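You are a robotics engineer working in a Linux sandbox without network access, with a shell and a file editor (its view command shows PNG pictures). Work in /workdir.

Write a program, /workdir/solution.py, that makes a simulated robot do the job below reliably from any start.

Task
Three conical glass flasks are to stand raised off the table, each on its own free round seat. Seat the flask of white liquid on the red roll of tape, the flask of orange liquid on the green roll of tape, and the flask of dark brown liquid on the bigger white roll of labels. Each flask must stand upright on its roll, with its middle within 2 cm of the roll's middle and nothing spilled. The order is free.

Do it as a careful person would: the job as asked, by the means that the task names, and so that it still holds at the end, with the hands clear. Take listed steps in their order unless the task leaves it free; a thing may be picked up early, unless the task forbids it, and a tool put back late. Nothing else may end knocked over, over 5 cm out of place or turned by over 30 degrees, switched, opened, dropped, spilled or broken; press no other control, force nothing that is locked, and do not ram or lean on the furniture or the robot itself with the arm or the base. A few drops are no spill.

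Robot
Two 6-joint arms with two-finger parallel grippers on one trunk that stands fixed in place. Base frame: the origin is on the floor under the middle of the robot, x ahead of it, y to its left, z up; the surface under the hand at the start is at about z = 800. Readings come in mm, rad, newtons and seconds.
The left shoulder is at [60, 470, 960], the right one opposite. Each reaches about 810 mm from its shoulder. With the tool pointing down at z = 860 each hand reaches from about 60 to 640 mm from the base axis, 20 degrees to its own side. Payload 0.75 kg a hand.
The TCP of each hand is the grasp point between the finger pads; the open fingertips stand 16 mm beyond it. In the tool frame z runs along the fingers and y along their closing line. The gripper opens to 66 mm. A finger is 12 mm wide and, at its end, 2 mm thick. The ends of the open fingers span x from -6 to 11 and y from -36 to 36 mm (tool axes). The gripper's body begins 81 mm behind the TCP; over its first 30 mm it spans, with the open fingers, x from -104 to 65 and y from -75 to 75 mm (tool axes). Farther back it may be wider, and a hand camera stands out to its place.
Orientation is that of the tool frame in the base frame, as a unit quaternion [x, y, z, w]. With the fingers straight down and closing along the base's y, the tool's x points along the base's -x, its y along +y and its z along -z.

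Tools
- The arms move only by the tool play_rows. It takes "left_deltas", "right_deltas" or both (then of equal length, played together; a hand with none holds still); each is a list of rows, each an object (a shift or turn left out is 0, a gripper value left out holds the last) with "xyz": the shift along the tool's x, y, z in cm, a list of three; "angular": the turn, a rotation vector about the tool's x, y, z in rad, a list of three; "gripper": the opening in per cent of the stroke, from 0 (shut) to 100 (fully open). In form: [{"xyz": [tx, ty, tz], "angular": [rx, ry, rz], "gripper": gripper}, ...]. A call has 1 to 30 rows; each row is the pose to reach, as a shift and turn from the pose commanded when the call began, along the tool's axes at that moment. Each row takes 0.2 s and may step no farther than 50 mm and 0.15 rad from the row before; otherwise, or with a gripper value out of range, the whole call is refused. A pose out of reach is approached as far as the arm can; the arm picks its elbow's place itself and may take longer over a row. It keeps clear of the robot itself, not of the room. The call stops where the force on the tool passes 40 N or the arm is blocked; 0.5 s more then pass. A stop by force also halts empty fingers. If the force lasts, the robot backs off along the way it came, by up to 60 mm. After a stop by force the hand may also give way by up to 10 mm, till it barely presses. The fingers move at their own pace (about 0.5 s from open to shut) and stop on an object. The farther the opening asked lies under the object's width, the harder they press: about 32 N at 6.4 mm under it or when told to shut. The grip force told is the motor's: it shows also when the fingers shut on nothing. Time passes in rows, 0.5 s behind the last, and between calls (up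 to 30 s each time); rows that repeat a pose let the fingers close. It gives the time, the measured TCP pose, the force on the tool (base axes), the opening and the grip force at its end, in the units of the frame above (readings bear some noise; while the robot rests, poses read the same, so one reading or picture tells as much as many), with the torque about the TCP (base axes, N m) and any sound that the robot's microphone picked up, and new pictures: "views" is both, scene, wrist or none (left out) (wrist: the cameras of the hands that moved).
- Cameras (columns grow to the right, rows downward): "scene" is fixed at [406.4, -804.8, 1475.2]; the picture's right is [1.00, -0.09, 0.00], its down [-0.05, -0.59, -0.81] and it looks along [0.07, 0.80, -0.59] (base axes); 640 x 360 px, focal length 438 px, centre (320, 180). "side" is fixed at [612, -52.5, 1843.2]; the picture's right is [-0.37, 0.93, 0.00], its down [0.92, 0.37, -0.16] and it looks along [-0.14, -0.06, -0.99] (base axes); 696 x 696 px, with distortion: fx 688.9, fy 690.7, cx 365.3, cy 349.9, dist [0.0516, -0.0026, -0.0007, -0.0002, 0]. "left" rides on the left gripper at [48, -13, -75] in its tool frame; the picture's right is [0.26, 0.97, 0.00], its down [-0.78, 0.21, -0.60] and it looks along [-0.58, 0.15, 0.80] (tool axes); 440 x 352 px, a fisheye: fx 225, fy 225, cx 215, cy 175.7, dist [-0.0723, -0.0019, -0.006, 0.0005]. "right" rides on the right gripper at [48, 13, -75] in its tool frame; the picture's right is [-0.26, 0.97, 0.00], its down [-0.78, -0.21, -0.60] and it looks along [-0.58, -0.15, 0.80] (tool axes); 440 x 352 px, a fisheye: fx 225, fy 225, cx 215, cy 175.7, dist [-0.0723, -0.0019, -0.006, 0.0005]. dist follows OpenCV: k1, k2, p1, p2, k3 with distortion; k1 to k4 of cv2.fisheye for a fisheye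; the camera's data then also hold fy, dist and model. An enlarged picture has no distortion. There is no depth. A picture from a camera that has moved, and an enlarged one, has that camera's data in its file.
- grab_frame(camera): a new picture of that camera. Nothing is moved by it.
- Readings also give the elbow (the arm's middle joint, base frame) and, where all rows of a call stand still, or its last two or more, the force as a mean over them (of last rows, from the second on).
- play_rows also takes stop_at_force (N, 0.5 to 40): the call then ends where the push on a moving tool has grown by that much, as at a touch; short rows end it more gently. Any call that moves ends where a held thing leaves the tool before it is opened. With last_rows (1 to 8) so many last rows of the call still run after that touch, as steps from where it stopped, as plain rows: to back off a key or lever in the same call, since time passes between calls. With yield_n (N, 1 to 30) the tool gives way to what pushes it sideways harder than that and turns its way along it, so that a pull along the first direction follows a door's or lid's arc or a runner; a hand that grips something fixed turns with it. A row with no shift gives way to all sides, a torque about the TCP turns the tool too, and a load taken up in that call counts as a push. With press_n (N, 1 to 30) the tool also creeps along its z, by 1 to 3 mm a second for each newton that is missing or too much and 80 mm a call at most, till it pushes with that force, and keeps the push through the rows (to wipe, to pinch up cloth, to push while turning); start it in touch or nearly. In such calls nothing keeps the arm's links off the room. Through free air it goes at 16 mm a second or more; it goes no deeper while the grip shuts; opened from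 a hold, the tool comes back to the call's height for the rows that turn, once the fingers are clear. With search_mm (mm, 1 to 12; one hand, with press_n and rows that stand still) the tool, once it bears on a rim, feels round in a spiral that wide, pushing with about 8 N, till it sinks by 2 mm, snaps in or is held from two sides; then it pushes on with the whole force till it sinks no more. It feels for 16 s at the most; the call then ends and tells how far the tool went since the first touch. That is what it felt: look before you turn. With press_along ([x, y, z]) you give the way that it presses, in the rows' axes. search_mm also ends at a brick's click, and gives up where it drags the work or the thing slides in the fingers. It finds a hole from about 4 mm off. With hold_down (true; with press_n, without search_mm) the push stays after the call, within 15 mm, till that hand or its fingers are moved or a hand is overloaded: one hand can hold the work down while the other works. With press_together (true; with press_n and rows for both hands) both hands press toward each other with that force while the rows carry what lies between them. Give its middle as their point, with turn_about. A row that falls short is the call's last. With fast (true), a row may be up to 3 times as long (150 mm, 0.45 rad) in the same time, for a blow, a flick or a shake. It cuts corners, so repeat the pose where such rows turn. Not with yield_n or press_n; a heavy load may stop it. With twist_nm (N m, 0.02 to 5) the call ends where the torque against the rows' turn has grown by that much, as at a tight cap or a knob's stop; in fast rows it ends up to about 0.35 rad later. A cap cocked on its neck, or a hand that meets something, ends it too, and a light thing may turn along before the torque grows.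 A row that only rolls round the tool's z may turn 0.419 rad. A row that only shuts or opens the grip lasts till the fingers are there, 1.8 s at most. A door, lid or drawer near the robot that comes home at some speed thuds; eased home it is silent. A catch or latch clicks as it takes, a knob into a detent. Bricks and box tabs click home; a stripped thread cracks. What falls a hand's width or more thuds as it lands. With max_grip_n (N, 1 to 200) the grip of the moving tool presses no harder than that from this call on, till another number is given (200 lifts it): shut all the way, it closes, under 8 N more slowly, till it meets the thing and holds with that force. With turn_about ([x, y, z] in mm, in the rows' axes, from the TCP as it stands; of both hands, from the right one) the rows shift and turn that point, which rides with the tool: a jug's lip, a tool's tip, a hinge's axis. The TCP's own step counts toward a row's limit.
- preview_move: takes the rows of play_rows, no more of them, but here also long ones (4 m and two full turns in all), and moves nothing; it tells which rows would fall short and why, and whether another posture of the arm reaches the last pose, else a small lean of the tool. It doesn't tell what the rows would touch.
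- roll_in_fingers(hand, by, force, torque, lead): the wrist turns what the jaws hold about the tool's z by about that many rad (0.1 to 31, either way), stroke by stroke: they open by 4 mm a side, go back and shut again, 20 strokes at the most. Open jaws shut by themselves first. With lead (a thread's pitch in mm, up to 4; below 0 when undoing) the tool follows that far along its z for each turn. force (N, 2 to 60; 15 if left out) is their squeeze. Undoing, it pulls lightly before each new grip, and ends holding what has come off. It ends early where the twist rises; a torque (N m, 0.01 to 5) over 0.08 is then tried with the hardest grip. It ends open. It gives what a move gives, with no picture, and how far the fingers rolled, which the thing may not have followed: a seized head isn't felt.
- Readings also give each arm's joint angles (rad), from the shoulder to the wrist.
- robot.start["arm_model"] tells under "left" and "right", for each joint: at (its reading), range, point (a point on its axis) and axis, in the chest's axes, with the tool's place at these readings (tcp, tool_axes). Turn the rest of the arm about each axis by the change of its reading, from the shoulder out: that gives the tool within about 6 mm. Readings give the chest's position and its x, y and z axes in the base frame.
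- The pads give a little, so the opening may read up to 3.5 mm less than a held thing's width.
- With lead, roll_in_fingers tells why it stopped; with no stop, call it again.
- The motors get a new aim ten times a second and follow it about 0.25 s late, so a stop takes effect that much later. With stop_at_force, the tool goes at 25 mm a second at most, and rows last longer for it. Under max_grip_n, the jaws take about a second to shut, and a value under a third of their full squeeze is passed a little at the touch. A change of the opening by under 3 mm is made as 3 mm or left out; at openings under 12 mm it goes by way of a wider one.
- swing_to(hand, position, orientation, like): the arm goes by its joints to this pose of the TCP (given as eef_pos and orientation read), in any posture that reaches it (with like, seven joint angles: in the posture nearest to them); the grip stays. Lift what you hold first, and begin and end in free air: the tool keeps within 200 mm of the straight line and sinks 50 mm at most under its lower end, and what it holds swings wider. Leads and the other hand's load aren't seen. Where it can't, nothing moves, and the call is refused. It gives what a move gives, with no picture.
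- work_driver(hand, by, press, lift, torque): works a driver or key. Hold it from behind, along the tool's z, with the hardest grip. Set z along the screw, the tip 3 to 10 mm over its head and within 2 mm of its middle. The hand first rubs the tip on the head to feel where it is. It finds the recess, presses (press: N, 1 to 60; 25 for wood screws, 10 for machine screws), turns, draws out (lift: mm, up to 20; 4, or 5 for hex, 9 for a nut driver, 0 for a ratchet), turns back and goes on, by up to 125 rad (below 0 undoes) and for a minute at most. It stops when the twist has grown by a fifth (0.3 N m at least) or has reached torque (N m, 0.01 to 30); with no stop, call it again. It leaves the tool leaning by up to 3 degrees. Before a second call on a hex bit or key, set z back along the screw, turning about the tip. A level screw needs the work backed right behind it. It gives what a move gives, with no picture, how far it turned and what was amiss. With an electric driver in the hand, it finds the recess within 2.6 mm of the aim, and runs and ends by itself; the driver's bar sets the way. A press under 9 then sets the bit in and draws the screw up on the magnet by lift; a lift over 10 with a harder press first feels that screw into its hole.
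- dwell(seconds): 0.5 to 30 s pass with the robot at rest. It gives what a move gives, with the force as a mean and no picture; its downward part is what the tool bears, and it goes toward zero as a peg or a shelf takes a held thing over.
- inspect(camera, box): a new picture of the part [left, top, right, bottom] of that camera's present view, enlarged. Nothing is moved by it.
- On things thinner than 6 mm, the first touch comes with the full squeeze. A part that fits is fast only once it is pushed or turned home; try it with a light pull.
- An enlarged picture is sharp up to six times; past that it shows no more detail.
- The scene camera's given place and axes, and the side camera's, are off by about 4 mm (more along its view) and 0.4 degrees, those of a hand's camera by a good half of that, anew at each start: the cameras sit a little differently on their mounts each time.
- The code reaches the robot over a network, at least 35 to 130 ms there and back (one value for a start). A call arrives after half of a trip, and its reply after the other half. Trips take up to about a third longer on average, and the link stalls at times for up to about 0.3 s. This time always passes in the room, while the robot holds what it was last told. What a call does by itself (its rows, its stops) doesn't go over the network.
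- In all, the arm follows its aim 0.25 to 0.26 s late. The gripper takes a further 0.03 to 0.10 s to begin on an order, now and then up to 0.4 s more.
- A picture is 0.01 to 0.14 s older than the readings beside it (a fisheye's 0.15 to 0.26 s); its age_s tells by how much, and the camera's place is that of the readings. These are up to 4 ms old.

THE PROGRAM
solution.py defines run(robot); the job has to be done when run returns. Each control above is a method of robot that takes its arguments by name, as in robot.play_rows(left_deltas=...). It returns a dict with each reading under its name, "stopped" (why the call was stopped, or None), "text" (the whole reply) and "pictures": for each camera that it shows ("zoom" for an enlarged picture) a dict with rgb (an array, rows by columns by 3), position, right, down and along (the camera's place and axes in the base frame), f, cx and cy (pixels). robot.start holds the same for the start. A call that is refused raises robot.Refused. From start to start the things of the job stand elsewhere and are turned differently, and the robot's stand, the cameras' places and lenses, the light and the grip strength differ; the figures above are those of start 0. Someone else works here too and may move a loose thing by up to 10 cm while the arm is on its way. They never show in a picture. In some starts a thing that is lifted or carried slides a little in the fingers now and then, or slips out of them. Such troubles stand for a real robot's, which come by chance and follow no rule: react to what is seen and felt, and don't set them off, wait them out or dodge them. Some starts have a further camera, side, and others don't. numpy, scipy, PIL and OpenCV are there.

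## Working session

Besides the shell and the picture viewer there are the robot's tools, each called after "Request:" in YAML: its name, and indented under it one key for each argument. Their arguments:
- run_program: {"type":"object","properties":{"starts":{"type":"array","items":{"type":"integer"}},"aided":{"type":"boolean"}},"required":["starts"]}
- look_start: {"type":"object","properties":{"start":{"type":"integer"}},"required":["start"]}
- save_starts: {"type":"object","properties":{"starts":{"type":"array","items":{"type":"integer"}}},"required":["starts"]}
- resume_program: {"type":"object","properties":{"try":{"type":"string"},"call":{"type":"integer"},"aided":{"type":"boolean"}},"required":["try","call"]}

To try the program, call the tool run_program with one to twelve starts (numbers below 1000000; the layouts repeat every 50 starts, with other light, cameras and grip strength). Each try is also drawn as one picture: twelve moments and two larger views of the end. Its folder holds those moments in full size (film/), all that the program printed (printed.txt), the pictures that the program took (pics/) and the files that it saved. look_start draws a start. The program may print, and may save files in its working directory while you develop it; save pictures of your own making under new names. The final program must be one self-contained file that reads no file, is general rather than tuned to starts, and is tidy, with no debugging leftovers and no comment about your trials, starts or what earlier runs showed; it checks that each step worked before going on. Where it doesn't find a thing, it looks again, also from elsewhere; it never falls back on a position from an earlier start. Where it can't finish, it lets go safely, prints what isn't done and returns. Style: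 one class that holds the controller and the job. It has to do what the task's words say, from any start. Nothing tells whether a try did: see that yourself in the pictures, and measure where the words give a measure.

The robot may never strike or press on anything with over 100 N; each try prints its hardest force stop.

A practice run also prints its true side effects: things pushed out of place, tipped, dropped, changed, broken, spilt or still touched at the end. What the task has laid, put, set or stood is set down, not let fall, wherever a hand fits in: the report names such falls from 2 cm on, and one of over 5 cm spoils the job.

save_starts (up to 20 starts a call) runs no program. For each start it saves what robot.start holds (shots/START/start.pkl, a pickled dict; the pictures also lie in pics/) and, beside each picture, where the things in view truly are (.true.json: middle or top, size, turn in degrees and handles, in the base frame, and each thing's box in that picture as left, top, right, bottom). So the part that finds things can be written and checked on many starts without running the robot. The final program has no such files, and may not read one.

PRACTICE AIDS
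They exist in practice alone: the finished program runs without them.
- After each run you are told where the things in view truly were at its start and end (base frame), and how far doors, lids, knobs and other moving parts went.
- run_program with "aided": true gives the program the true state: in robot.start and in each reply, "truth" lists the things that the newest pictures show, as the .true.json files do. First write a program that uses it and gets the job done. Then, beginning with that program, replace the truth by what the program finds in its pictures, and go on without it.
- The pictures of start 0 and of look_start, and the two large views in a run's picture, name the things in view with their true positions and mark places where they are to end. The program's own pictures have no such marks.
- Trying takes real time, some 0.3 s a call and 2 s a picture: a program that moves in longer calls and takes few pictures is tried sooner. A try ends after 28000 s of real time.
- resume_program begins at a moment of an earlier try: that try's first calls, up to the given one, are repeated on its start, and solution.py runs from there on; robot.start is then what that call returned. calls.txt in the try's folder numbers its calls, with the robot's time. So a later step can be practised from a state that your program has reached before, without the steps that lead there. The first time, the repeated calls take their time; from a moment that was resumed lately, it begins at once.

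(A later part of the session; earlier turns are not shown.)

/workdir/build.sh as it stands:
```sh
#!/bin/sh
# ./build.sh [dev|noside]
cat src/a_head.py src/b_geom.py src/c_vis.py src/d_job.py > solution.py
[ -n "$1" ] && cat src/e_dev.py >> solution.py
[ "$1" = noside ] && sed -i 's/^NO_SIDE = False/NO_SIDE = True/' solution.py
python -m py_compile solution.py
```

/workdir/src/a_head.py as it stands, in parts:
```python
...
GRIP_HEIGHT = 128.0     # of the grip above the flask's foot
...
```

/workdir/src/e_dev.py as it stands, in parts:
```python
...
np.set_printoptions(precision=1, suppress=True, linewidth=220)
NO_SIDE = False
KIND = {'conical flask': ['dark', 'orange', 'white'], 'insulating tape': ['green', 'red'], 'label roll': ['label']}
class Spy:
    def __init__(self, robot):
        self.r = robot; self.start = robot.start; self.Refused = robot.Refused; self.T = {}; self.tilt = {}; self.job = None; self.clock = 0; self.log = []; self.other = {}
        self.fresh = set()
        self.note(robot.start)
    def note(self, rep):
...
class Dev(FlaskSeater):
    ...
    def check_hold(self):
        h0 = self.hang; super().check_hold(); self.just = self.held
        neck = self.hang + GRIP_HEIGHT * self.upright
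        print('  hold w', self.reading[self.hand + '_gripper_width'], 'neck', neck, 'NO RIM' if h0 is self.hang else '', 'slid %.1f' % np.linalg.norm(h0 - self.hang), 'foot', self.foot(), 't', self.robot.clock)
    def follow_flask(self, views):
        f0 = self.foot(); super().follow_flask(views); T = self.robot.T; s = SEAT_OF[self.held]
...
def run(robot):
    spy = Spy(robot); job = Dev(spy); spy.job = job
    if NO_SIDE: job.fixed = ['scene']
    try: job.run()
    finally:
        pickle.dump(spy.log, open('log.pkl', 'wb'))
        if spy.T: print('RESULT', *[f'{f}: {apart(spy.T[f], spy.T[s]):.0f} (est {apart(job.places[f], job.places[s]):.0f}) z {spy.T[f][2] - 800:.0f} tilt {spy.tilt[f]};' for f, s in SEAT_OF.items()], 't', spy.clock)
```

Request:
run_program:
  starts: [0,1,3]
  aided: true

```text
start 0: the program ran to its end; ended at 150 s after 141 calls; force stops 0; side effects: none; picture: runs/007_start0/film.png
truly, at the start (base frame, mm): conical flask middle [420.0, 50.0, 872.0], turned 180.0 degrees; insulating tape middle [670.0, 151.0, 809.0], turned 8.0 degrees; conical flask middle [420.0, -100.0, 872.0], turned 180.0 degrees; insulating tape middle [662.0, -98.0, 809.0], turned -16.0 degrees; conical flask middle [420.0, -250.0, 872.0], turned 180.0 degrees; label roll middle [668.0, -319.0, 820.0], turned 169.0 degrees
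truly, at the end (base frame, mm): conical flask middle [673.0, 152.0, 891.0], turned -157.0 degrees; insulating tape middle [671.0, 151.0, 809.0], turned 9.0 degrees; conical flask middle [663.0, -97.0, 891.0], turned 163.0 degrees; insulating tape middle [662.0, -99.0, 809.0], turned -15.0 degrees; conical flask middle [668.0, -319.0, 912.0], turned 166.0 degrees; label roll middle [668.0, -320.0, 820.0], turned 170.0 degrees; pliers middle [550.0, -528.0, 808.0], turned -5.0 degrees; cross screwdriver middle [550.0, -600.0, 815.0], turned -170.0 degrees; sponge middle [450.0, 790.0, 816.0]; tongs middle [646.0, 615.0, 815.0], turned -175.0 degrees
white:1
  settle [-0.5 -1.3 -1.5]
  look 4 rot [ 1.7  3.7 -3.3] shift [ -1.7 -17.3  -6.4] green:1 label:0 orange:0 white:0
  settle [-0.4  0.9 -0.3]
  look 4 rot [ 2.   3.5 -3.5] shift [ -1.7 -18.2  -5.3] green:1 label:1 orange:1 white:0
  hold w 31.7 neck [-0.1  1.2 -2.1]  slid 4.2 foot [ 424.3 -100.2  801.6] t 90.6
  settle [ -0.3  -0.6 -15. ] [-0.2 -0.2 -0.6]
  hold w 31.7 neck [ 0.1  1.  -2. ]  slid 0.3 foot [423.2 -99.7 836.6] t 92.8
    follow [0.7 2.4 0. ] missing  rel err [-0.4  0.6  0.1] tilt 1
  glide [-0.5 -2.3 -5.7]
  hold w 31.7 neck [ 0.1  1.  -2. ] NO RIM slid 0.0 foot [ 551.3 -102.3  831.3] t 96.2
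    follow [-0.7  4.3  0. ] missing  rel err [-0.8  0.8  1.8] tilt 1
  glide [-0.8  0.6 -5.8]
  hold w 31.7 neck [ 0.1  0.6 -2.1]  slid 0.4 foot [659.7 -98.5 831.2] t 99.5
    follow [ 0.1 -0.7  0. ] missing {'green'} rel err [-1.6 -1.5  1.7] tilt 1
  settle [-0.1 -1.  -9.9] [ -0.  -1. -10.] [ 0.8 -0.5 -3. ]
  down [7.8 2.9 2.7 2.6 2.9 2.7] xy [ 2.4 -1.7]
  glide [-0.1  2.2 -9. ]
MAP red[668 150 800]e[-3 -1] white[671 149 819]e[-2 -3] green[661 -99 800]e[-1  0] orange[662 -97 819]e[-1 -0] label[ 668 -319  800]e[ 0 -0] dark[ 421 -251  800]e[ 1 -1]
PLAN dark right pitch 30 head -5 t 115.8 cpu 0.0
  look 15 rot [ 2.2  6.9 -2.1] shift [  4.  -16.1   3.6] dark:1 label:1 orange:0 white:0
  settle [-1.9  1.2 -3.6]
  look 6 rot [ 1.7  4.  -3.7] shift [ -4.  -17.7  -7.8] dark:0 label:0 orange:1 white:0
  settle [-0.4 -0.6 -0.3]
  look 4 rot [ 2.1  3.3 -3.6] shift [ -5.7 -17.3  -7.9] dark:0 label:1 orange:1 white:0
  settle [-0.5 -0.5 -0.2]
  look 4 rot [ 2.3  2.9 -3.9] shift [ -5.2 -18.6  -7. ] dark:0 label:1 orange:1 white:0
  hold w 32.2 neck [-0.9  0.7 -2.2]  slid 2.7 foot [ 419.1 -252.9  801.2] t 128.6
  settle [-0.4 -0.7  4.6]
  hold w 32.2 neck [-0.7  1.4 -2. ]  slid 0.8 foot [ 419.9 -253.   841.6] t 130.0
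    follow [1.2 4.8 0. ] missing  rel err [1.7 1.1 0.6] tilt 1
  glide [ 0.5  1.4 -6.5]
  hold w 32.2 neck [-0.7  1.4 -2. ] NO RIM slid 0.0 foot [ 562.7 -290.5  830.6] t 133.7
    follow [1.  5.3 0. ] missing  rel err [-0.7  3.1  2.6] tilt 2
  glide [-1.4 -1.4 -1.5]
  hold w 32.2 neck [-0.4  0.3 -2. ]  slid 1.2 foot [ 666.9 -319.4  856.8] t 137.1
    follow [-0.6 -3.4  0. ] missing {'label'} rel err [-1.2  0.5  1.8] tilt 3
  settle [ 1.6 -0.8 -2.8]
  down [3.  3.  2.7 2.7 2.4] xy [-0.9 -1.2]
  glide [-0.2 -2.1 -8.1]
All three flasks are seated.
RESULT white: 2 (est 3) z 19 tilt 0; orange: 2 (est 2) z 19 tilt 0; dark: 1 (est 1) z 40 tilt 0; t 150.0

start 1: the program ran to its end; ended at 125 s after 117 calls; force stops 0; side effects: none; picture: runs/007_start1/film.png
truly, at the start (base frame, mm): conical flask middle [420.0, 150.0, 872.0], turned 180.0 degrees; insulating tape middle [470.0, 267.0, 809.0], turned 112.0 degrees; conical flask middle [420.0, 0.0, 872.0], turned 180.0 degrees; insulating tape middle [581.0, 24.0, 809.0], turned -67.0 degrees; conical flask middle [420.0, -150.0, 872.0], turned 180.0 degrees; label roll middle [551.0, -288.0, 820.0], turned -76.0 degrees
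truly, at the end (base frame, mm): conical flask middle [470.0, 269.0, 891.0], turned -165.0 degrees; insulating tape middle [472.0, 265.0, 809.0], turned 112.0 degrees; conical flask middle [583.0, 24.0, 891.0], turned -168.0 degrees; conical flask middle [551.0, -290.0, 912.0], turned 159.0 degrees; label roll middle [551.0, -288.0, 820.0], turned -76.0 degrees; cross screwdriver middle [550.0, -500.0, 815.0], turned -170.0 degrees; pliers middle [550.0, -428.0, 808.0], turned -5.0 degrees
.5 -0.7] shift [ 7.2 -6.5  4.2] dark:1 green:1 label:1 orange:1
  settle [ 0.6  1.5 -0.6]
  look 4 rot [ 0.2 -0.9 -0.8] shift [ 6.4 -6.4  2.8] green:0 label:0 orange:0
  settle [-0.1  0.  -1.3]
  look 4 rot [ 0.2 -1.1 -0.6] shift [ 5.2 -6.6  2.9] green:0 label:0 orange:0
  hold w 33.8 neck [ 1.6  0.4 -0.9]  slid 1.7 foot [426.7  -3.3 800.6] t 63.4
  settle [  0.7   1.9 -16.4] [0.2 0.7 0.8]
  hold w 33.8 neck [ 2.8  0.7 -1.6]  slid 1.4 foot [426.   -3.1 839.2] t 65.9
    follow [ 1.8 -0.2  0. ] missing  rel err [ 0.2  0.3 -0.3] tilt 0
  glide [-1.5  0.6 -5.6]
  hold w 33.8 neck [ 1.6 -0.1 -0.8]  slid 1.7 foot [479.    7.4 829.9] t 68.6
    follow [0.3 2.1 0. ] missing  rel err [-0.4  1.   0.4] tilt 1
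  glide [ 0.3 -0.3 -2.8]
  hold w 33.8 neck [ 2.6  0.4 -0.4]  slid 1.2 foot [589.5  20.7 834.8] t 72.1
    follow [-1.8 -0.5  0. ] missing {'green'} rel err [-0.9 -0.3 -0.7] tilt 0
  settle [-1.1  0.4 -9.9] [-0.4  1.5 -6.2] [0.5 0.3 0.9]
  down [2.6 0.7 0.6 0.5] xy [ 2.7 -0.2]
  glide [-0.  -0.4 -1. ]
MAP red[478 265 800]e[ 6 -0] white[477 265 819]e[ 7 -4] green[589  22 800]e[ 7 -1] orange[589  21 819]e[ 6 -3] label[ 558 -291  800]e[ 7 -3] dark[ 428 -153  800]e[ 8 -3]
PLAN dark right pitch 30 head 5 t 88.4 cpu 0.0
  look 15 rot [-1.5 -0.9 -0. ] shift [13.   5.9 15. ] dark:1 orange:2 white:1
  settle [ 0.   0.8 -1. ]
  look 6 rot [ 0.1 -1.8  1.9] shift [7.1 5.4 5.2] dark:0 label:1 orange:0 white:0
  settle [-3.  -2.5 -2.5]
  look 4 rot [-0.1 -1.9  2.1] shift [5.2 5.2 2.8] dark:0 label:0 orange:0 white:0
  settle [-0.2 -0.8 -1.5]
  look 4 rot [-0.4 -1.8  2.1] shift [5.2 6.2 2.2] dark:0 label:0 orange:0 white:0
  hold w 33.0 neck [ 1.6 -1.8 -2.7]  slid 2.8 foot [ 425.8 -150.   800.2] t 102.2
  settle [ -0.6   0.6 -21.3] [ 0.1 -1.  -0.9]
  hold w 32.8 neck [ 2.5 -1.6 -3.4]  slid 1.2 foot [ 425.5 -151.3  837.2] t 104.7
    follow [ 3.2 -1.4  0. ] missing  rel err [ 0.2  0.  -0.8] tilt 1
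  glide [-0.6  0.1 -4.3]
  hold w 32.8 neck [ 2.1 -1.5 -3.6]  slid 0.4 foot [ 481.3 -212.7  832.5] t 107.9
    follow [ 1.3 -1.   0. ] missing  rel err [-0.8 -1.  -1.5] tilt 1
  glide [-1.4  0.7 -3. ]
  hold w 32.8 neck [ 1.4 -1.7 -2.8]  slid 1.1 foot [ 556.9 -291.   854. ] t 111.7
    follow [-0.6 -0.9  0. ] missing {'label'} rel err [-0.1 -1.2 -2. ] tilt 2
  settle [ 1.5  0.2 -0.9]
  down [ 5.6  0.5 -0.5 -0.5] xy [ 2.1 -1.7]
  glide [-1.3 -1.3 -1. ]
All three flasks are seated.
RESULT white: 4 (est 1) z 19 tilt 0; orange: 1 (est 1) z 19 tilt 0; dark: 2 (est 2) z 40 tilt 0; t 124.8

start 3: the program ran to its end; ended at 123 s after 121 calls; force stops 0; side effects: none; picture: runs/007_start3/film.png
truly, at the start (base frame, mm): conical flask middle [470.0, 150.0, 872.0], turned -180.0 degrees; insulating tape middle [629.0, 162.0, 809.0], turned -101.0 degrees; conical flask middle [470.0, 0.0, 872.0], turned -180.0 degrees; insulating tape middle [623.0, 22.0, 809.0], turned -71.0 degrees; conical flask middle [470.0, -150.0, 872.0], turned -180.0 degrees; label roll middle [730.0, -215.0, 820.0], turned 139.0 degrees; pliers middle [600.0, -428.0, 808.0], turned -5.0 degrees
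truly, at the end (base frame, mm): conical flask middle [625.0, 163.0, 891.0], turned -164.0 degrees; insulating tape middle [630.0, 162.0, 809.0], turned -101.0 degrees; conical flask middle [620.0, 21.0, 891.0], turned -175.0 degrees; insulating tape middle [622.0, 21.0, 809.0], turned -72.0 degrees; conical flask middle [725.0, -217.0, 912.0], turned 161.0 degrees; label roll middle [730.0, -215.0, 820.0], turned 138.0 degrees; cross screwdriver middle [600.0, -500.0, 815.0], turned -170.0 degrees; pliers middle [600.0, -428.0, 808.0], turned -5.0 degrees
8] dark:1 green:0 label:0 orange:2 white:2
  settle [-0.5 -1.7 -1.7]
  look 4 rot [ 1.5 -0.2 -0.3] shift [-1.6  9.8  5.3] green:1 label:0 orange:1 white:2
  settle [0.5 0.4 0.2]
  look 4 rot [ 1.4 -0.2 -0.4] shift [-4.7 10.2  7.1] green:1 label:0 orange:1 white:1
  hold w 31.3 neck [-0.1  0.5  3.7] NO RIM slid 0.0 foot [469.    4.1 799.3] t 62.4
  settle [  1.    0.2 -10.6] [ 1.   0.5 -1.7]
  hold w 31.3 neck [ 0.6  0.  -2.5]  slid 6.3 foot [465.    7.2 839.1] t 64.5
    follow [ 4.  -1.8  0. ] missing  rel err [-0.5  0.4  2.6] tilt 0
  glide [-2.5  1.9 -9.7]
  hold w 31.3 neck [ 0.3  0.6 -1.5]  slid 1.2 foot [511.9  13.7 826.6] t 66.7
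    follow [-0.7 -0.   0. ] missing  rel err [-0.3  1.8  1.1] tilt 1
  glide [ 0.1 -0.5 -1.8]
  hold w 31.3 neck [ 0.9  0.1 -2.4]  slid 1.2 foot [620.6  26.7 836.1] t 70.0
    follow [1.7 0.6 0. ] missing {'green'} rel err [0.9 3.3 2.6] tilt 1
  settle [-0.4  0.6 -6.9] [-0.2  0.7 -4.8]
  down [11.4  4.1  3.8  3.7  3.5  3.6] xy [0.7 1.2]
  glide [ 1.7  0.  -0.1]
MAP red[627 167 800]e[-3  5] white[624 168 819]e[-1  5] green[621  26 800]e[-1  5] orange[618  25 819]e[-2  4] label[ 729 -212  800]e[-1  3] dark[ 468 -146  800]e[-2  4]
PLAN dark right pitch 30 head 2 t 86.6 cpu 0.0
  look 15 rot [-1.9  1.1 -0.7] shift [ 7.8 -3.8  8.8] dark:1 label:0 orange:0 white:0
  settle [-0.3  2.  -0.4]
  look 6 rot [-0.9 -0.9  0.4] shift [3.3 5.1 2. ] dark:0 label:1 orange:1 white:1
  settle [-2.1 -0.6 -4.1]
  look 4 rot [-1.  -1.   0.6] shift [0.  6.1 0.4] dark:0 label:1 orange:0 white:1
  settle [ 0.7 -0.9 -1.7]
  look 4 rot [-1.3 -0.7  0.5] shift [-0.2  6.1  0.6] dark:0 label:1 orange:0 white:1
  hold w 32.7 neck [ 1.5  1.9 -5.4]  slid 4.9 foot [ 465.8 -148.1  802.4] t 99.7
  settle [ -2.   -0.7 -20.8] [ 0.4  0.2 -1.8]
  hold w 32.7 neck [ 1.5  1.9 -5.4]  slid 0.0 foot [ 465.8 -147.6  835.2] t 102.2
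    follow [3.9 1.2 0. ] missing  rel err [-0.5  1.3  1.2] tilt 0
  glide [-0.4 -0.1 -5.4]
  hold w 32.7 neck [ 0.1  0.9 -0.3]  slid 5.3 foot [ 625.9 -186.7  827.9] t 105.9
    follow [-5.1 -1.4  0. ] missing  rel err [-1.3  0.6 -1.1] tilt 1
  glide [-0.2  1.1 -3.8]
  hold w 32.7 neck [ 1.2  1.5 -4.7]  slid 4.6 foot [ 725.6 -211.2  857.4] t 109.5
    follow [1.2 2.2 0. ] missing {'label'} rel err [-0.4  2.7  3.4] tilt 1
  settle [0.7 0.5 0.3]
  down [4.  3.7 3.7 3.5 3.5] xy [-0.6  0.1]
  glide [  0.2  -5.2 -18.1]
All three flasks are seated.
RESULT white: 5 (est 4) z 19 tilt 0; orange: 2 (est 3) z 19 tilt 0; dark: 5 (est 5) z 40 tilt 0; t 122.8
```

```bash
cd /workdir && python - <<'EOF'
s=open('src/e_dev.py').read()
s=s.replace('''NO_SIDE = False
''','''NO_SIDE = False
import builtins
DETAIL = []
def print(*a):
    line = ' '.join(str(x) for x in a); DETAIL.append(line)
    if line.lstrip().startswith(('**', 'With', 'While', 'Not', 'All', 'RESULT')): builtins.print(line)
''')
s=s.replace("""'t', spy.clock)
""","""'t', spy.clock)
        open('detail.txt', 'w').write('\\n'.join(DETAIL))
""")
s=s.replace("""        neck = self.hang + GRIP_HEIGHT * self.upright
""","""        neck = self.hang + GRIP_HEIGHT * self.upright
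        if np.linalg.norm(h0 - self.hang) > 7: print('  ** SLID', self.held, self.hang - h0, 't', self.robot.clock)
""")
open('src/e_dev.py','w').write(s)
EOF
./build.sh dev; du -sh runs; df -h . | tail -1
```

```text
343M	runs
/dev/vda        252G  2.0G   80G   3% /
```

Request:
run_program:
  starts: [4,6,7,8,9,10,11,12,13,14,15,16]
  aided: true

```text
start 4: the program ran to its end; ended at 121 s after 123 calls; force stops 0; side effects: none; picture: runs/008_start4/film.png
truly, at the start (base frame, mm): conical flask middle [420.0, 100.0, 872.0], turned -180.0 degrees; insulating tape middle [661.0, 105.0, 809.0], turned 128.0 degrees; conical flask middle [420.0, -50.0, 872.0], turned -180.0 degrees; insulating tape middle [525.0, -134.0, 809.0], turned 21.0 degrees; conical flask middle [420.0, -200.0, 872.0], turned -180.0 degrees; label roll middle [551.0, -293.0, 820.0], turned 44.0 degrees
truly, at the end (base frame, mm): conical flask middle [661.0, 104.0, 891.0], turned -168.0 degrees; insulating tape middle [664.0, 106.0, 809.0], turned 126.0 degrees; conical flask middle [525.0, -134.0, 891.0], turned 174.0 degrees; insulating tape middle [526.0, -131.0, 809.0], turned 24.0 degrees; conical flask middle [553.0, -296.0, 912.0], turned 164.0 degrees; label roll middle [551.0, -293.0, 820.0], turned 44.0 degrees; pliers middle [550.0, -478.0, 808.0], turned -5.0 degrees; cross screwdriver middle [550.0, -550.0, 815.0], turned -170.0 degrees
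All three flasks are seated.
RESULT white: 4 (est 1) z 19 tilt 0; orange: 3 (est 3) z 19 tilt 0; dark: 4 (est 2) z 40 tilt 0; t 120.6

start 6: the program ran to its end; ended at 120 s after 116 calls; force stops 0; side effects: none; picture: runs/008_start6/film.png
truly, at the start (base frame, mm): conical flask middle [420.0, 50.0, 872.0], turned -180.0 degrees; insulating tape middle [660.0, 151.0, 809.0], turned 94.0 degrees; conical flask middle [420.0, -100.0, 872.0], turned -180.0 degrees; insulating tape middle [531.0, 35.0, 809.0], turned -2.0 degrees; conical flask middle [420.0, -250.0, 872.0], turned -180.0 degrees; label roll middle [674.0, -191.0, 820.0], turned 1.0 degrees
truly, at the end (base frame, mm): conical flask middle [662.0, 153.0, 891.0], turned -161.0 degrees; insulating tape middle [660.0, 151.0, 809.0], turned 93.0 degrees; conical flask middle [531.0, 38.0, 891.0], turned -165.0 degrees; conical flask middle [673.0, -193.0, 912.0], turned 172.0 degrees; label roll middle [674.0, -191.0, 820.0], turned 1.0 degrees; pliers middle [550.0, -528.0, 808.0], turned -5.0 degrees; cross screwdriver middle [550.0, -600.0, 815.0], turned -170.0 degrees
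All three flasks are seated.
RESULT white: 3 (est 5) z 19 tilt 0; orange: 4 (est 1) z 19 tilt 0; dark: 2 (est 2) z 40 tilt 0; t 119.5

start 7: the program ran to its end; ended at 173 s after 163 calls; force stops 0; side effects: none; picture: runs/008_start7/film.png
truly, at the start (base frame, mm): conical flask middle [420.0, 150.0, 872.0], turned 180.0 degrees; insulating tape middle [628.0, 255.0, 809.0], turned -20.0 degrees; conical flask middle [420.0, 0.0, 872.0], turned 180.0 degrees; insulating tape middle [576.0, -106.0, 809.0], turned 125.0 degrees; conical flask middle [420.0, -150.0, 872.0], turned 180.0 degrees; label roll middle [689.0, -104.0, 820.0], turned 98.0 degrees; pliers middle [550.0, -428.0, 808.0], turned -5.0 degrees
truly, at the end (base frame, mm): conical flask middle [629.0, 253.0, 891.0], turned -155.0 degrees; conical flask middle [574.0, -111.0, 891.0], turned 147.0 degrees; insulating tape middle [575.0, -106.0, 809.0], turned 125.0 degrees; conical flask middle [684.0, -112.0, 912.0], turned 180.0 degrees; label roll middle [689.0, -104.0, 820.0], turned 98.0 degrees; cross screwdriver middle [550.0, -500.0, 815.0], turned -170.0 degrees; pliers middle [550.0, -428.0, 808.0], turned -5.0 degrees
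  ** SLID dark [ 2.1 -3.2 -7. ] t 62.3
  ** STOP 102.6 stopped in row 7 (right hand): the held thing left the tool; the commanded pose is now the measured one [('stopped in row 7 (right hand)', 'the held thing left the tool; the commanded pose is now the measured one')]
With the flask of orange liquid: stopped in row 7 (right hand): the held thing left the tool; the commanded pose is now the measured one
  ** STOP 131.0 stopped in row 5 (right hand): the held thing left the tool; the commanded pose is now the measured one [('stopped in row 5 (right hand)', 'the held thing left the tool; the commanded pose is now the measured one')]
With the flask of orange liquid: stopped in row 5 (right hand): the held thing left the tool; the commanded pose is now the measured one
All three flasks are seated.
RESULT white: 2 (est 0) z 19 tilt 0; orange: 5 (est 5) z 19 tilt 0; dark: 9 (est 8) z 40 tilt 0; t 172.3

start 8: the program crashed; ended at 307 s after 232 calls; force stops 0; side effects: conical flask tipped; spilled 50 ml or g; conical flask was dropped, not set down; something was spilt; picture: runs/008_start8/film.png
truly, at the start (base frame, mm): conical flask middle [420.0, 100.0, 872.0], turned 180.0 degrees; insulating tape middle [529.0, 58.0, 809.0], turned 79.0 degrees; conical flask middle [420.0, -50.0, 872.0], turned 180.0 degrees; insulating tape middle [548.0, -64.0, 809.0], turned 0.0 degrees; conical flask middle [420.0, -200.0, 872.0], turned 180.0 degrees; label roll middle [620.0, -263.0, 820.0], turned 80.0 degrees
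truly, at the end (base frame, mm): conical flask middle [296.0, -139.0, 30.0], turned -15.0 degrees; insulating tape middle [532.0, 57.0, 809.0], turned 83.0 degrees; conical flask middle [550.0, -66.0, 891.0], turned 169.0 degrees; conical flask middle [620.0, -262.0, 912.0], turned 163.0 degrees; label roll middle [620.0, -263.0, 820.0], turned 80.0 degrees; pliers middle [550.0, -478.0, 808.0], turned -5.0 degrees; cross screwdriver middle [550.0, -550.0, 815.0], turned -170.0 degrees; sponge middle [450.0, 840.0, 816.0]
With the flask of white liquid: the flask meets something too high
While clearing the left hand: the flask meets something too high
While clearing the left hand: the flask meets something too high
While clearing the left hand: the flask meets something too high
With the flask of white liquid: the flask of white liquid is not where it was
  ** MOVED white [320. 116. 804.] -> [244.  82. 535.] tilt 45 t 74.5 tcp [328.7 109.  935.7] dist 132 held None
  ** MOVED white [244.  82. 535.] -> [565.  97. -42.] tilt 99 t 76.1 tcp [327.7 108.8 935.7] dist 410 held None
  ** STOP 76.1 None [('heard', 'thud')]
  ** MOVED white [565.  97. -42.] -> [ 296. -139.  -42.] tilt 99 t 80.1 tcp [274.5 121.  964.7] dist 1048 held None
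  ** STOP 199.2 stopped in row 3 (right hand): the held thing left the tool; the commanded pose is now the measured one [('stopped in row 3 (right hand)', 'the held thing left the tool; the commanded pose is now the measured one')]
With the flask of dark brown liquid: stopped in row 3 (right hand): the held thing left the tool; the commanded pose is now the measured one
RESULT white: 307 (est 203) z -842 tilt 99; orange: 5 (est 2) z 19 tilt 0; dark: 1 (est 3) z 40 tilt 0; t 307.1
Traceback (most recent call last):
  File "solution.py", line 1000, in run
    try: job.run()
         ~~~~~~~^^
  File "solution.py", line 881, in run
    plan = self.plan([flask for flask in left if not {flask, SEAT_OF[flask]} & missing]) if left else None
           ~~~~~~~~~^^^^^^^^^^^^^^^^^^^^^^^^^^^^^^^^^^^^^^^^^^^^^^^^^^^^^^^^^^^^^^^^^^^^
  File "solution.py", line 960, in plan
    t = time.process_time(); p = super().plan(flasks); self.just = None
                                 ~~~~~~~~~~~~^^^^^^^^
  File "solution.py", line 725, in plan
    if scores[0] > -50:
       ~~~~~~^^^
IndexError: list index out of range

start 9: the program ran to its end; ended at 118 s after 119 calls; force stops 0; side effects: none; picture: runs/008_start9/film.png
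truly, at the start (base frame, mm): conical flask middle [420.0, 150.0, 872.0], turned 180.0 degrees; insulating tape middle [598.0, 256.0, 809.0], turned -145.0 degrees; conical flask middle [420.0, 0.0, 872.0], turned 180.0 degrees; insulating tape middle [656.0, 61.0, 809.0], turned 76.0 degrees; conical flask middle [420.0, -150.0, 872.0], turned 180.0 degrees; label roll middle [649.0, -216.0, 820.0], turned -147.0 degrees
truly, at the end (base frame, mm): conical flask middle [596.0, 257.0, 891.0], turned -160.0 degrees; insulating tape middle [598.0, 256.0, 809.0], turned -145.0 degrees; conical flask middle [656.0, 64.0, 891.0], turned -167.0 degrees; insulating tape middle [657.0, 62.0, 809.0], turned 76.0 degrees; conical flask middle [648.0, -220.0, 912.0], turned 163.0 degrees; label roll middle [649.0, -216.0, 820.0], turned -147.0 degrees; cross screwdriver middle [550.0, -500.0, 815.0], turned -170.0 degrees; pliers middle [550.0, -428.0, 808.0], turned -5.0 degrees
All three flasks are seated.
RESULT white: 2 (est 2) z 19 tilt 0; orange: 2 (est 1) z 19 tilt 0; dark: 4 (est 2) z 40 tilt 0; t 118.0

start 10: the program ran to its end; ended at 317 s after 242 calls; force stops 0; side effects: conical flask tipped; spilled 58 ml or g; conical flask was dropped, not set down; something was spilt; picture: runs/008_start10/film.png
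truly, at the start (base frame, mm): conical flask middle [420.0, 150.0, 872.0], turned 180.0 degrees; insulating tape middle [503.0, 250.0, 809.0], turned 34.0 degrees; conical flask middle [420.0, 0.0, 872.0], turned 180.0 degrees; insulating tape middle [532.0, 131.0, 809.0], turned -15.0 degrees; conical flask middle [420.0, -150.0, 872.0], turned 180.0 degrees; label roll middle [615.0, -178.0, 820.0], turned 130.0 degrees
truly, at the end (base frame, mm): conical flask middle [502.0, 251.0, 891.0], turned -166.0 degrees; insulating tape middle [504.0, 249.0, 809.0], turned 34.0 degrees; conical flask middle [534.0, 128.0, 891.0], turned -163.0 degrees; conical flask middle [446.0, -136.0, 830.0], turned -32.0 degrees; label roll middle [615.0, -178.0, 820.0], turned 130.0 degrees; cross screwdriver middle [550.0, -500.0, 815.0], turned -170.0 degrees; pliers middle [550.0, -428.0, 808.0], turned -5.0 degrees
  ** STOP 106.3 stopped in row 7 (right hand): the held thing left the tool; the commanded pose is now the measured one [('stopped in row 7 (right hand)', 'the held thing left the tool; the commanded pose is now the measured one')]
With the flask of dark brown liquid: stopped in row 7 (right hand): the held thing left the tool; the commanded pose is now the measured one
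  ** STOP 137.4 stopped in row 10 (right hand): the held thing left the tool; the commanded pose is now the measured one [('stopped in row 10 (right hand)', 'the held thing left the tool; the commanded pose is now the measured one')]
With the flask of dark brown liquid: stopped in row 10 (right hand): the held thing left the tool; the commanded pose is now the measured one
With the flask of dark brown liquid: the flask of dark brown liquid is not where it was
With the flask of dark brown liquid: the flask of dark brown liquid is not where it was
With the flask of dark brown liquid: the flask of dark brown liquid is not where it was
With the flask of dark brown liquid: the flask of dark brown liquid is not where it was
With the flask of dark brown liquid: the flask of dark brown liquid is not where it was
With the flask of dark brown liquid: the flask of dark brown liquid is not where it was
With the flask of dark brown liquid: the flask of dark brown liquid is not where it was
With the flask of dark brown liquid: the flask of dark brown liquid is not where it was
With the flask of dark brown liquid: the flask of dark brown liquid is not where it was
With the flask of dark brown liquid: the flask of dark brown liquid is not where it was
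Not done: the flask of dark brown liquid is not seated on the label roll.
RESULT white: 3 (est 2) z 19 tilt 0; orange: 2 (est 3) z 19 tilt 0; dark: 174 (est 28) z -42 tilt 99; t 316.9

start 11: the program ran to its end; ended at 118 s after 120 calls; force stops 0; side effects: none; picture: runs/008_start11/film.png
truly, at the start (base frame, mm): conical flask middle [420.0, 150.0, 872.0], turned -180.0 degrees; insulating tape middle [617.0, 230.0, 809.0], turned 23.0 degrees; conical flask middle [420.0, 0.0, 872.0], turned -180.0 degrees; insulating tape middle [551.0, 53.0, 809.0], turned -139.0 degrees; conical flask middle [420.0, -150.0, 872.0], turned -180.0 degrees; label roll middle [628.0, -62.0, 820.0], turned -174.0 degrees
truly, at the end (base frame, mm): conical flask middle [615.0, 233.0, 891.0], turned -164.0 degrees; conical flask middle [549.0, 51.0, 891.0], turned -169.0 degrees; insulating tape middle [552.0, 52.0, 809.0], turned -139.0 degrees; conical flask middle [628.0, -55.0, 912.0], turned 176.0 degrees; label roll middle [628.0, -62.0, 820.0], turned -174.0 degrees; cross screwdriver middle [550.0, -500.0, 815.0], turned -170.0 degrees; pliers middle [550.0, -428.0, 808.0], turned -5.0 degrees
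All three flasks are seated.
RESULT white: 2 (est 6) z 19 tilt 0; orange: 3 (est 3) z 19 tilt 0; dark: 7 (est 8) z 40 tilt 0; t 118.1

start 12: the program ran to its end; ended at 121 s after 115 calls; force stops 0; side effects: none; picture: runs/008_start12/film.png
truly, at the start (base frame, mm): conical flask middle [470.0, 200.0, 872.0], turned 180.0 degrees; insulating tape middle [671.0, 318.0, 809.0], turned 84.0 degrees; conical flask middle [470.0, 50.0, 872.0], turned 180.0 degrees; insulating tape middle [686.0, 111.0, 809.0], turned 98.0 degrees; conical flask middle [470.0, -100.0, 872.0], turned 180.0 degrees; label roll middle [521.0, -208.0, 820.0], turned 27.0 degrees
truly, at the end (base frame, mm): conical flask middle [667.0, 317.0, 891.0], turned -163.0 degrees; insulating tape middle [670.0, 318.0, 809.0], turned 84.0 degrees; conical flask middle [682.0, 109.0, 891.0], turned -166.0 degrees; insulating tape middle [685.0, 111.0, 809.0], turned 98.0 degrees; conical flask middle [522.0, -209.0, 912.0], turned 167.0 degrees; label roll middle [521.0, -208.0, 820.0], turned 27.0 degrees; cross screwdriver middle [600.0, -450.0, 815.0], turned -170.0 degrees; pliers middle [600.0, -378.0, 808.0], turned -5.0 degrees
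All three flasks are seated.
RESULT white: 3 (est 3) z 19 tilt 0; orange: 4 (est 4) z 19 tilt 0; dark: 1 (est 2) z 40 tilt 0; t 120.7

start 13: the program ran to its end; ended at 116 s after 121 calls; force stops 0; side effects: none; picture: runs/008_start13/film.png
truly, at the start (base frame, mm): conical flask middle [470.0, 100.0, 872.0], turned 180.0 degrees; insulating tape middle [560.0, 173.0, 809.0], turned -81.0 degrees; conical flask middle [470.0, -50.0, 872.0], turned 180.0 degrees; insulating tape middle [657.0, -98.0, 809.0], turned -5.0 degrees; conical flask middle [470.0, -200.0, 872.0], turned 180.0 degrees; label roll middle [641.0, -263.0, 820.0], turned 54.0 degrees; sponge middle [500.0, 840.0, 816.0]; tongs middle [696.0, 665.0, 815.0], turned -175.0 degrees
truly, at the end (base frame, mm): conical flask middle [555.0, 174.0, 891.0], turned -170.0 degrees; insulating tape middle [560.0, 173.0, 809.0], turned -81.0 degrees; conical flask middle [652.0, -101.0, 891.0], turned 167.0 degrees; insulating tape middle [654.0, -99.0, 809.0], turned -5.0 degrees; conical flask middle [636.0, -265.0, 912.0], turned 168.0 degrees; label roll middle [641.0, -263.0, 820.0], turned 54.0 degrees; pliers middle [600.0, -478.0, 808.0], turned -5.0 degrees; cross screwdriver middle [600.0, -550.0, 815.0], turned -170.0 degrees; sponge middle [500.0, 840.0, 816.0]
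All three flasks are seated.
RESULT white: 5 (est 4) z 19 tilt 0; orange: 3 (est 5) z 19 tilt 0; dark: 5 (est 5) z 40 tilt 0; t 115.6

start 14: the program ran to its end; ended at 114 s after 117 calls; force stops 0; side effects: none; picture: runs/008_start14/film.png
truly, at the start (base frame, mm): conical flask middle [420.0, 200.0, 872.0], turned -180.0 degrees; insulating tape middle [518.0, 317.0, 809.0], turned 56.0 degrees; conical flask middle [420.0, 50.0, 872.0], turned -180.0 degrees; insulating tape middle [592.0, 64.0, 809.0], turned -130.0 degrees; conical flask middle [420.0, -100.0, 872.0], turned -180.0 degrees; label roll middle [611.0, -156.0, 820.0], turned 60.0 degrees
truly, at the end (base frame, mm): conical flask middle [514.0, 322.0, 891.0], turned -162.0 degrees; conical flask middle [588.0, 66.0, 891.0], turned -171.0 degrees; conical flask middle [610.0, -161.0, 912.0], turned 163.0 degrees; label roll middle [611.0, -156.0, 820.0], turned 60.0 degrees; cross screwdriver middle [550.0, -450.0, 815.0], turned -170.0 degrees; pliers middle [550.0, -378.0, 808.0], turned -5.0 degrees
All three flasks are seated.
RESULT white: 5 (est 6) z 19 tilt 0; orange: 1 (est 5) z 19 tilt 0; dark: 5 (est 4) z 40 tilt 0; t 113.5

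start 15: the program ran to its end; ended at 177 s after 164 calls; force stops 0; side effects: none; picture: runs/008_start15/film.png
truly, at the start (base frame, mm): conical flask middle [420.0, 250.0, 872.0], turned -180.0 degrees; insulating tape middle [571.0, 179.0, 809.0], turned 95.0 degrees; conical flask middle [420.0, 100.0, 872.0], turned -180.0 degrees; insulating tape middle [664.0, 140.0, 809.0], turned 170.0 degrees; conical flask middle [420.0, -50.0, 872.0], turned -180.0 degrees; label roll middle [629.0, -38.0, 820.0], turned 129.0 degrees; pliers middle [550.0, -328.0, 808.0], turned -5.0 degrees; glass beaker middle [750.0, 100.0, 850.0], turned 180.0 degrees; cross screwdriver middle [550.0, -400.0, 815.0], turned -170.0 degrees
truly, at the end (base frame, mm): conical flask middle [570.0, 183.0, 891.0], turned -178.0 degrees; insulating tape middle [574.0, 178.0, 809.0], turned 94.0 degrees; conical flask middle [664.0, 145.0, 891.0], turned -163.0 degrees; insulating tape middle [667.0, 138.0, 809.0], turned 170.0 degrees; conical flask middle [625.0, -37.0, 912.0], turned 165.0 degrees; label roll middle [629.0, -38.0, 820.0], turned 129.0 degrees; cross screwdriver middle [550.0, -400.0, 815.0], turned -170.0 degrees; pliers middle [550.0, -328.0, 808.0], turned -5.0 degrees
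  ** STOP 104.9 stopped in row 2 (right hand): the held thing left the tool; the commanded pose is now the measured one [('stopped in row 2 (right hand)', 'the held thing left the tool; the commanded pose is now the measured one')]
With the flask of dark brown liquid: stopped in row 2 (right hand): the held thing left the tool; the commanded pose is now the measured one
  ** STOP 130.9 stopped in row 7 (right hand): the held thing left the tool; the commanded pose is now the measured one [('stopped in row 7 (right hand)', 'the held thing left the tool; the commanded pose is now the measured one')]
With the flask of dark brown liquid: stopped in row 7 (right hand): the held thing left the tool; the commanded pose is now the measured one
All three flasks are seated.
RESULT white: 6 (est 4) z 19 tilt 0; orange: 8 (est 5) z 19 tilt 0; dark: 4 (est 3) z 40 tilt 0; t 176.6

start 16: the program ran to its end; ended at 144 s after 137 calls; force stops 0; side effects: none; picture: runs/008_start16/film.png
truly, at the start (base frame, mm): conical flask middle [420.0, 100.0, 872.0], turned 180.0 degrees; insulating tape middle [544.0, 30.0, 809.0], turned 91.0 degrees; conical flask middle [420.0, -50.0, 872.0], turned 180.0 degrees; insulating tape middle [551.0, -70.0, 809.0], turned -45.0 degrees; conical flask middle [420.0, -200.0, 872.0], turned 180.0 degrees; label roll middle [590.0, -345.0, 820.0], turned -88.0 degrees; pliers middle [550.0, -478.0, 808.0], turned -5.0 degrees; cross screwdriver middle [550.0, -550.0, 815.0], turned -170.0 degrees
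truly, at the end (base frame, mm): conical flask middle [544.0, 29.0, 891.0], turned 177.0 degrees; conical flask middle [550.0, -70.0, 891.0], turned 171.0 degrees; conical flask middle [590.0, -346.0, 912.0], turned 158.0 degrees; label roll middle [590.0, -345.0, 820.0], turned -88.0 degrees; pliers middle [550.0, -478.0, 808.0], turned -5.0 degrees; cross screwdriver middle [550.0, -550.0, 815.0], turned -170.0 degrees; sponge middle [450.0, 840.0, 816.0]
  ** STOP 102.0 stopped in row 1 (right hand): the held thing left the tool; the commanded pose is now the measured one [('stopped in row 1 (right hand)', 'the held thing left the tool; the commanded pose is now the measured one')]
With the flask of dark brown liquid: stopped in row 1 (right hand): the held thing left the tool; the commanded pose is now the measured one
All three flasks are seated.
RESULT white: 2 (est 0) z 19 tilt 0; orange: 0 (est 1) z 19 tilt 0; dark: 1 (est 5) z 40 tilt 0; t 143.6
```

```bash
cd /workdir; head -48 runs/008_start8/detail.txt | cut -c1-200; for s in 7 8 10 15 16; do echo "== $s"; grep -B5 -A1 "STOP.*held" runs/008_start$s/detail.txt | cut -c1-130 | grep -v With; done
```

```text
MAP red[525  58 800]e[-4  0] white[417 100 800]e[-3 -0] green[544 -64 800]e[-4  0] orange[417 -50 800]e[-3 -0] label[ 616 -263  800]e[-4  0] dark[ 417 -201  800]e[-3 -1]
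PLAN white left pitch 30 head -10 t 8.2 cpu 0.2
  look 15 rot [-1.2  2.   2.5] shift [ 9.5 11.9 11.9] green:1 label:0 orange:1 red:1 white:2
  settle [ 0.2  0.8 -1.2]
  look 6 rot [-2.   0.3  1.6] shift [4.9 7.2 5.1] dark:0 green:0 label:1 orange:1 red:1 white:1
  settle [-2.7  2.7 -3.7]
  look 4 rot [-1.8  0.3  1.6] shift [2.2 5.9 4.6] dark:0 green:0 label:0 orange:1 white:0
  settle [-0.1 -0.4 -0.6]
  look 4 rot [-1.6  0.4  1.6] shift [2.3 5.9 5.5] green:0 label:0 white:0
  hold w 32.8 neck [0.8 3.5 0.1]  slid 3.3 foot [417.3  94.7 800.6] t 23.5
  settle [ -1.    0.5 -21.7] [ 0.4  0.2 -1.2]
  hold w 33.0 neck [0.8 3.5 0.1] NO RIM slid 0.0 foot [416.7  95.7 835.7] t 25.9
    follow [ 2.4 -1.4  0. ] missing  rel err [ 5.2 -3.  14.2] tilt 1
  glide [ 0.4  1.1 -3.1]
  hold w 33.0 neck [0.8 3.5 0.1] NO RIM slid 0.0 foot [421.8  94.7 833.9] t 27.6
    follow [-0.2  0.3  0. ] missing  rel err [ 5.8 -3.3 14.4] tilt 2
  glide [ 0.8  0.4 -1.2]
  hold w 33.0 neck [0.8 3.5 0.1] NO RIM slid 0.0 foot [526.1  59.5 835.8] t 30.8
    follow [-2.6 -0.5  0. ] missing {'red'} rel err [ 8.7 -4.3 16.3] tilt 2
  settle [ 0.1 -0.9 -1.5]
  down [16.2 16.1 16.  15.9 15.6] xy [ 9.1 -2.5]
With the flask of white liquid: the flask meets something too high
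  glide [ 0.4  2.1 -8.8]
  settle [-2.6 -0.2 -2.5]
  down [14.8 14.8 14.8 15.1 15. ] xy [10.9 -7. ]
While clearing the left hand: the flask meets something too high
  glide [-0.4  1.7 -5.8]
  settle [0.6 0.  0.5]
  down [15.4 15.2 15.2 15.2 15.3] xy [ 8.5 -4.2]
While clearing the left hand: the flask meets something too high
  glide [-1.3 -1.3 -7.4]
  settle [-0.2  0.9 -2.4]
  down [15.6 15.9 15.9 16.2 16. ] xy [ 8.1 -6. ]
While clearing the left hand: the flask meets something too high
MAP red[528  57 800]e[-4  0] white[417 100 800]e[ 2 52] green[544 -64 800]e[-4  0] orange[417 -50 800]e[-3 -0] label[ 616 -263  800]e[-4  0] dark[ 417 -201  800]e[-3 -1]
PLAN white left pitch 30 head -10 t 57.2 cpu 0.2
  look 15 rot [-1.6  0.4  1.9] shift [ 3.8 11.6  2.1] green:1 label:0 red:0
With the flask of white liquid: the flask of white liquid is not where it was
  glide [ 0.  -1.6  0.8]
  settle [-0.6 -2.2  0.1]
  down [11.4 11.6 11.7 11.4 11.5] xy [ 4.  -2.5]
  ** MOVED white [320. 116. 804.] -> [244.  82. 535.] tilt 45 t 74.5 tcp [328.7 109.  935.7] dist 132 held None
  ** MOVED white [244.  82. 535.] -> [565.  97. -42.] tilt 99 t 76.1 tcp [327.7 108.8 935.7] dist 410 held None
  ** STOP 76.1 None [('heard', 'thud')]
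  glide [-1.8  2.9 -0.6]
  ** MOVED white [565.  97. -42.] -> [ 296. -139.  -42.] tilt 99 t 80.1 tcp [274.5 121.  964.7] dist 1048 held None
  missing {'white'}
  look 15 rot [-1.6  1.8  2.1] shift [8.  9.2 5.3] dark:0 green:1 label:0 orange:1
== 7
  look 4 rot [-0.  -1.3 -0.3] shift [4.5 2.5 6.3] dark:0 green:1 orange:0 white:1
  hold w 32.0 neck [ 0.1 -2.6 -4.2]  slid 5.4 foot [420.7   4.8 802.7] t 98.2
  settle [-0.5 -0.9 -2.6]
  hold w 32.0 neck [-0.3 -2.7 -4.4]  slid 0.4 foot [418.6   3.2 834.3] t 99.5
    follow [ 3.5 -2.2  0. ] missing  rel err [-1.7  0.2  1.8] tilt 1
  ** STOP 102.6 stopped in row 7 (right hand): the held thing left the tool; the commanded pose is now the measured one [('stopped
--
  hold w 32.0 neck [ 1.6 -2.6 -5.9]  slid 1.1 foot [457.6 -14.8 837.8] t 126.1
    follow [ 4.9 -1.5  0. ] missing  rel err [-0.3 -0.1  2.3] tilt 1
  glide [-0.8 -0.3 -4. ]
  hold w 32.0 neck [ 1.4 -2.3 -4.8]  slid 1.3 foot [494.2 -39.8 832.2] t 128.4
    follow [-1.5 -0.5  0. ] missing  rel err [-0.1 -0.   0.7] tilt 1
  ** STOP 131.0 stopped in row 5 (right hand): the held thing left the tool; the commanded pose is now the measured one [('stopped
== 8
  settle [1.6 4.9 2.5] [2.2 2.  5.3] [-0.2 -0.5 -2.3]
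  look 4 rot [-2.9 -1.1  1.5] shift [ 1.7 -5.3  2.8] dark:0 label:0 orange:1 red:1
  settle [-1.1 -0.8 -1.3]
  look 4 rot [-3.1 -1.   1.3] shift [-0.  -5.4  2.5] dark:0 label:0 orange:1 red:1
  hold w 33.0 neck [3.  1.7 1.9] NO RIM slid 0.0 foot [ 417.  -201.6  800.4] t 197.1
  ** STOP 199.2 stopped in row 3 (right hand): the held thing left the tool; the commanded pose is now the measured one [('stopped
  settle
== 10
  look 4 rot [-3.9 -1.   5. ] shift [-6.6 13.8  0.6] dark:0 label:0 orange:0 white:0
  hold w 32.8 neck [ 1.   0.4 -2. ]  slid 3.7 foot [ 419.6 -146.6  801.6] t 100.2
  settle [ -1.1   0.6 -20.2] [-0.4 -1.   0.9]
  hold w 32.8 neck [ 0.8  0.2 -2.1]  slid 0.3 foot [ 419.  -147.8  837.8] t 102.7
    follow [2.5 1.9 0. ] missing  rel err [ 0.8  1.  -0.2] tilt 0
  ** STOP 106.3 stopped in row 7 (right hand): the held thing left the tool; the commanded pose is now the measured one [('stopped
--
  hold w 32.8 neck [ 4.7 -0.1 -1.3]  slid 1.3 foot [ 483.2 -153.5  837.7] t 130.6
    follow [-1.2  1.7  0. ] missing  rel err [ 0.3  1.1 -1.3] tilt 0
  glide [-0.9 -1.5 -2.9]
  hold w 32.8 neck [ 4.7 -0.1 -1.3] NO RIM slid 0.0 foot [ 507.7 -160.2  834.1] t 133.2
    follow [0.6 0.2 0. ] missing  rel err [-0.4  1.8 -0.9] tilt 0
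  ** STOP 137.4 stopped in row 10 (right hand): the held thing left the tool; the commanded pose is now the measured one [('stoppe
== 15
  settle [-1.7 -2.8 -5.1] [-0.5  0.2 -1.5]
  look 4 rot [ 4.2  4.4 -6.2] shift [  3.6 -22.6 -11.7] dark:0 label:0 orange:0 white:0
  settle [0.  3.1 1.7] [ 0.1 -0.5 -2.2]
  look 4 rot [ 4.7  4.1 -6.3] shift [  4.5 -22.4  -9.1] dark:0 label:0 orange:0 white:0
  hold w 32.6 neck [ 1.  -1.7 -2.4]  slid 3.1 foot [413.6 -50.7 801.5] t 101.8
  ** STOP 104.9 stopped in row 2 (right hand): the held thing left the tool; the commanded pose is now the measured one [('stopped
  settle [ -1.    0.5 -24.5]
--
  look 4 rot [ 4.6  4.2 -6.1] shift [  3.  -23.8  -8.7] dark:0 label:0 orange:0 white:0
  hold w 32.2 neck [ 0.  -1.8 -3.1]  slid 3.6 foot [422.4 -47.3 801.6] t 125.4
  settle [ -0.1  -1.6 -16.8] [ 0.5 -0.4 -0.9]
  hold w 33.8 neck [ 0.  -1.8 -3.1] NO RIM slid 0.0 foot [422.9 -48.  836.1] t 127.8
    follow [6.7 8.7 0. ] missing  rel err [ 2.4  6.  19.1] tilt 2
  ** STOP 130.9 stopped in row 7 (right hand): the held thing left the tool; the commanded pose is now the measured one [('stopped
== 16
  look 4 rot [ 3.8  0.5 -2.1] shift [-3.1  0.2  0.8] dark:0 label:1 orange:1 white:1
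  hold w 33.3 neck [ 2.  -0.5  3.7] NO RIM slid 0.0 foot [ 420.8 -196.7  799.8] t 98.6
  settle [ 1.6 -0.9 -0.4]
  hold w 34.8 neck [ 2.  -0.5  3.7] NO RIM slid 0.0 foot [ 422.9 -198.5  836.6] t 100.0
    follow [1.8 9.5 0. ] missing  rel err [10.2  7.1 36.6] tilt 0
  ** STOP 102.0 stopped in row 1 (right hand): the held thing left the tool; the commanded pose is now the measured one [('stopped
```

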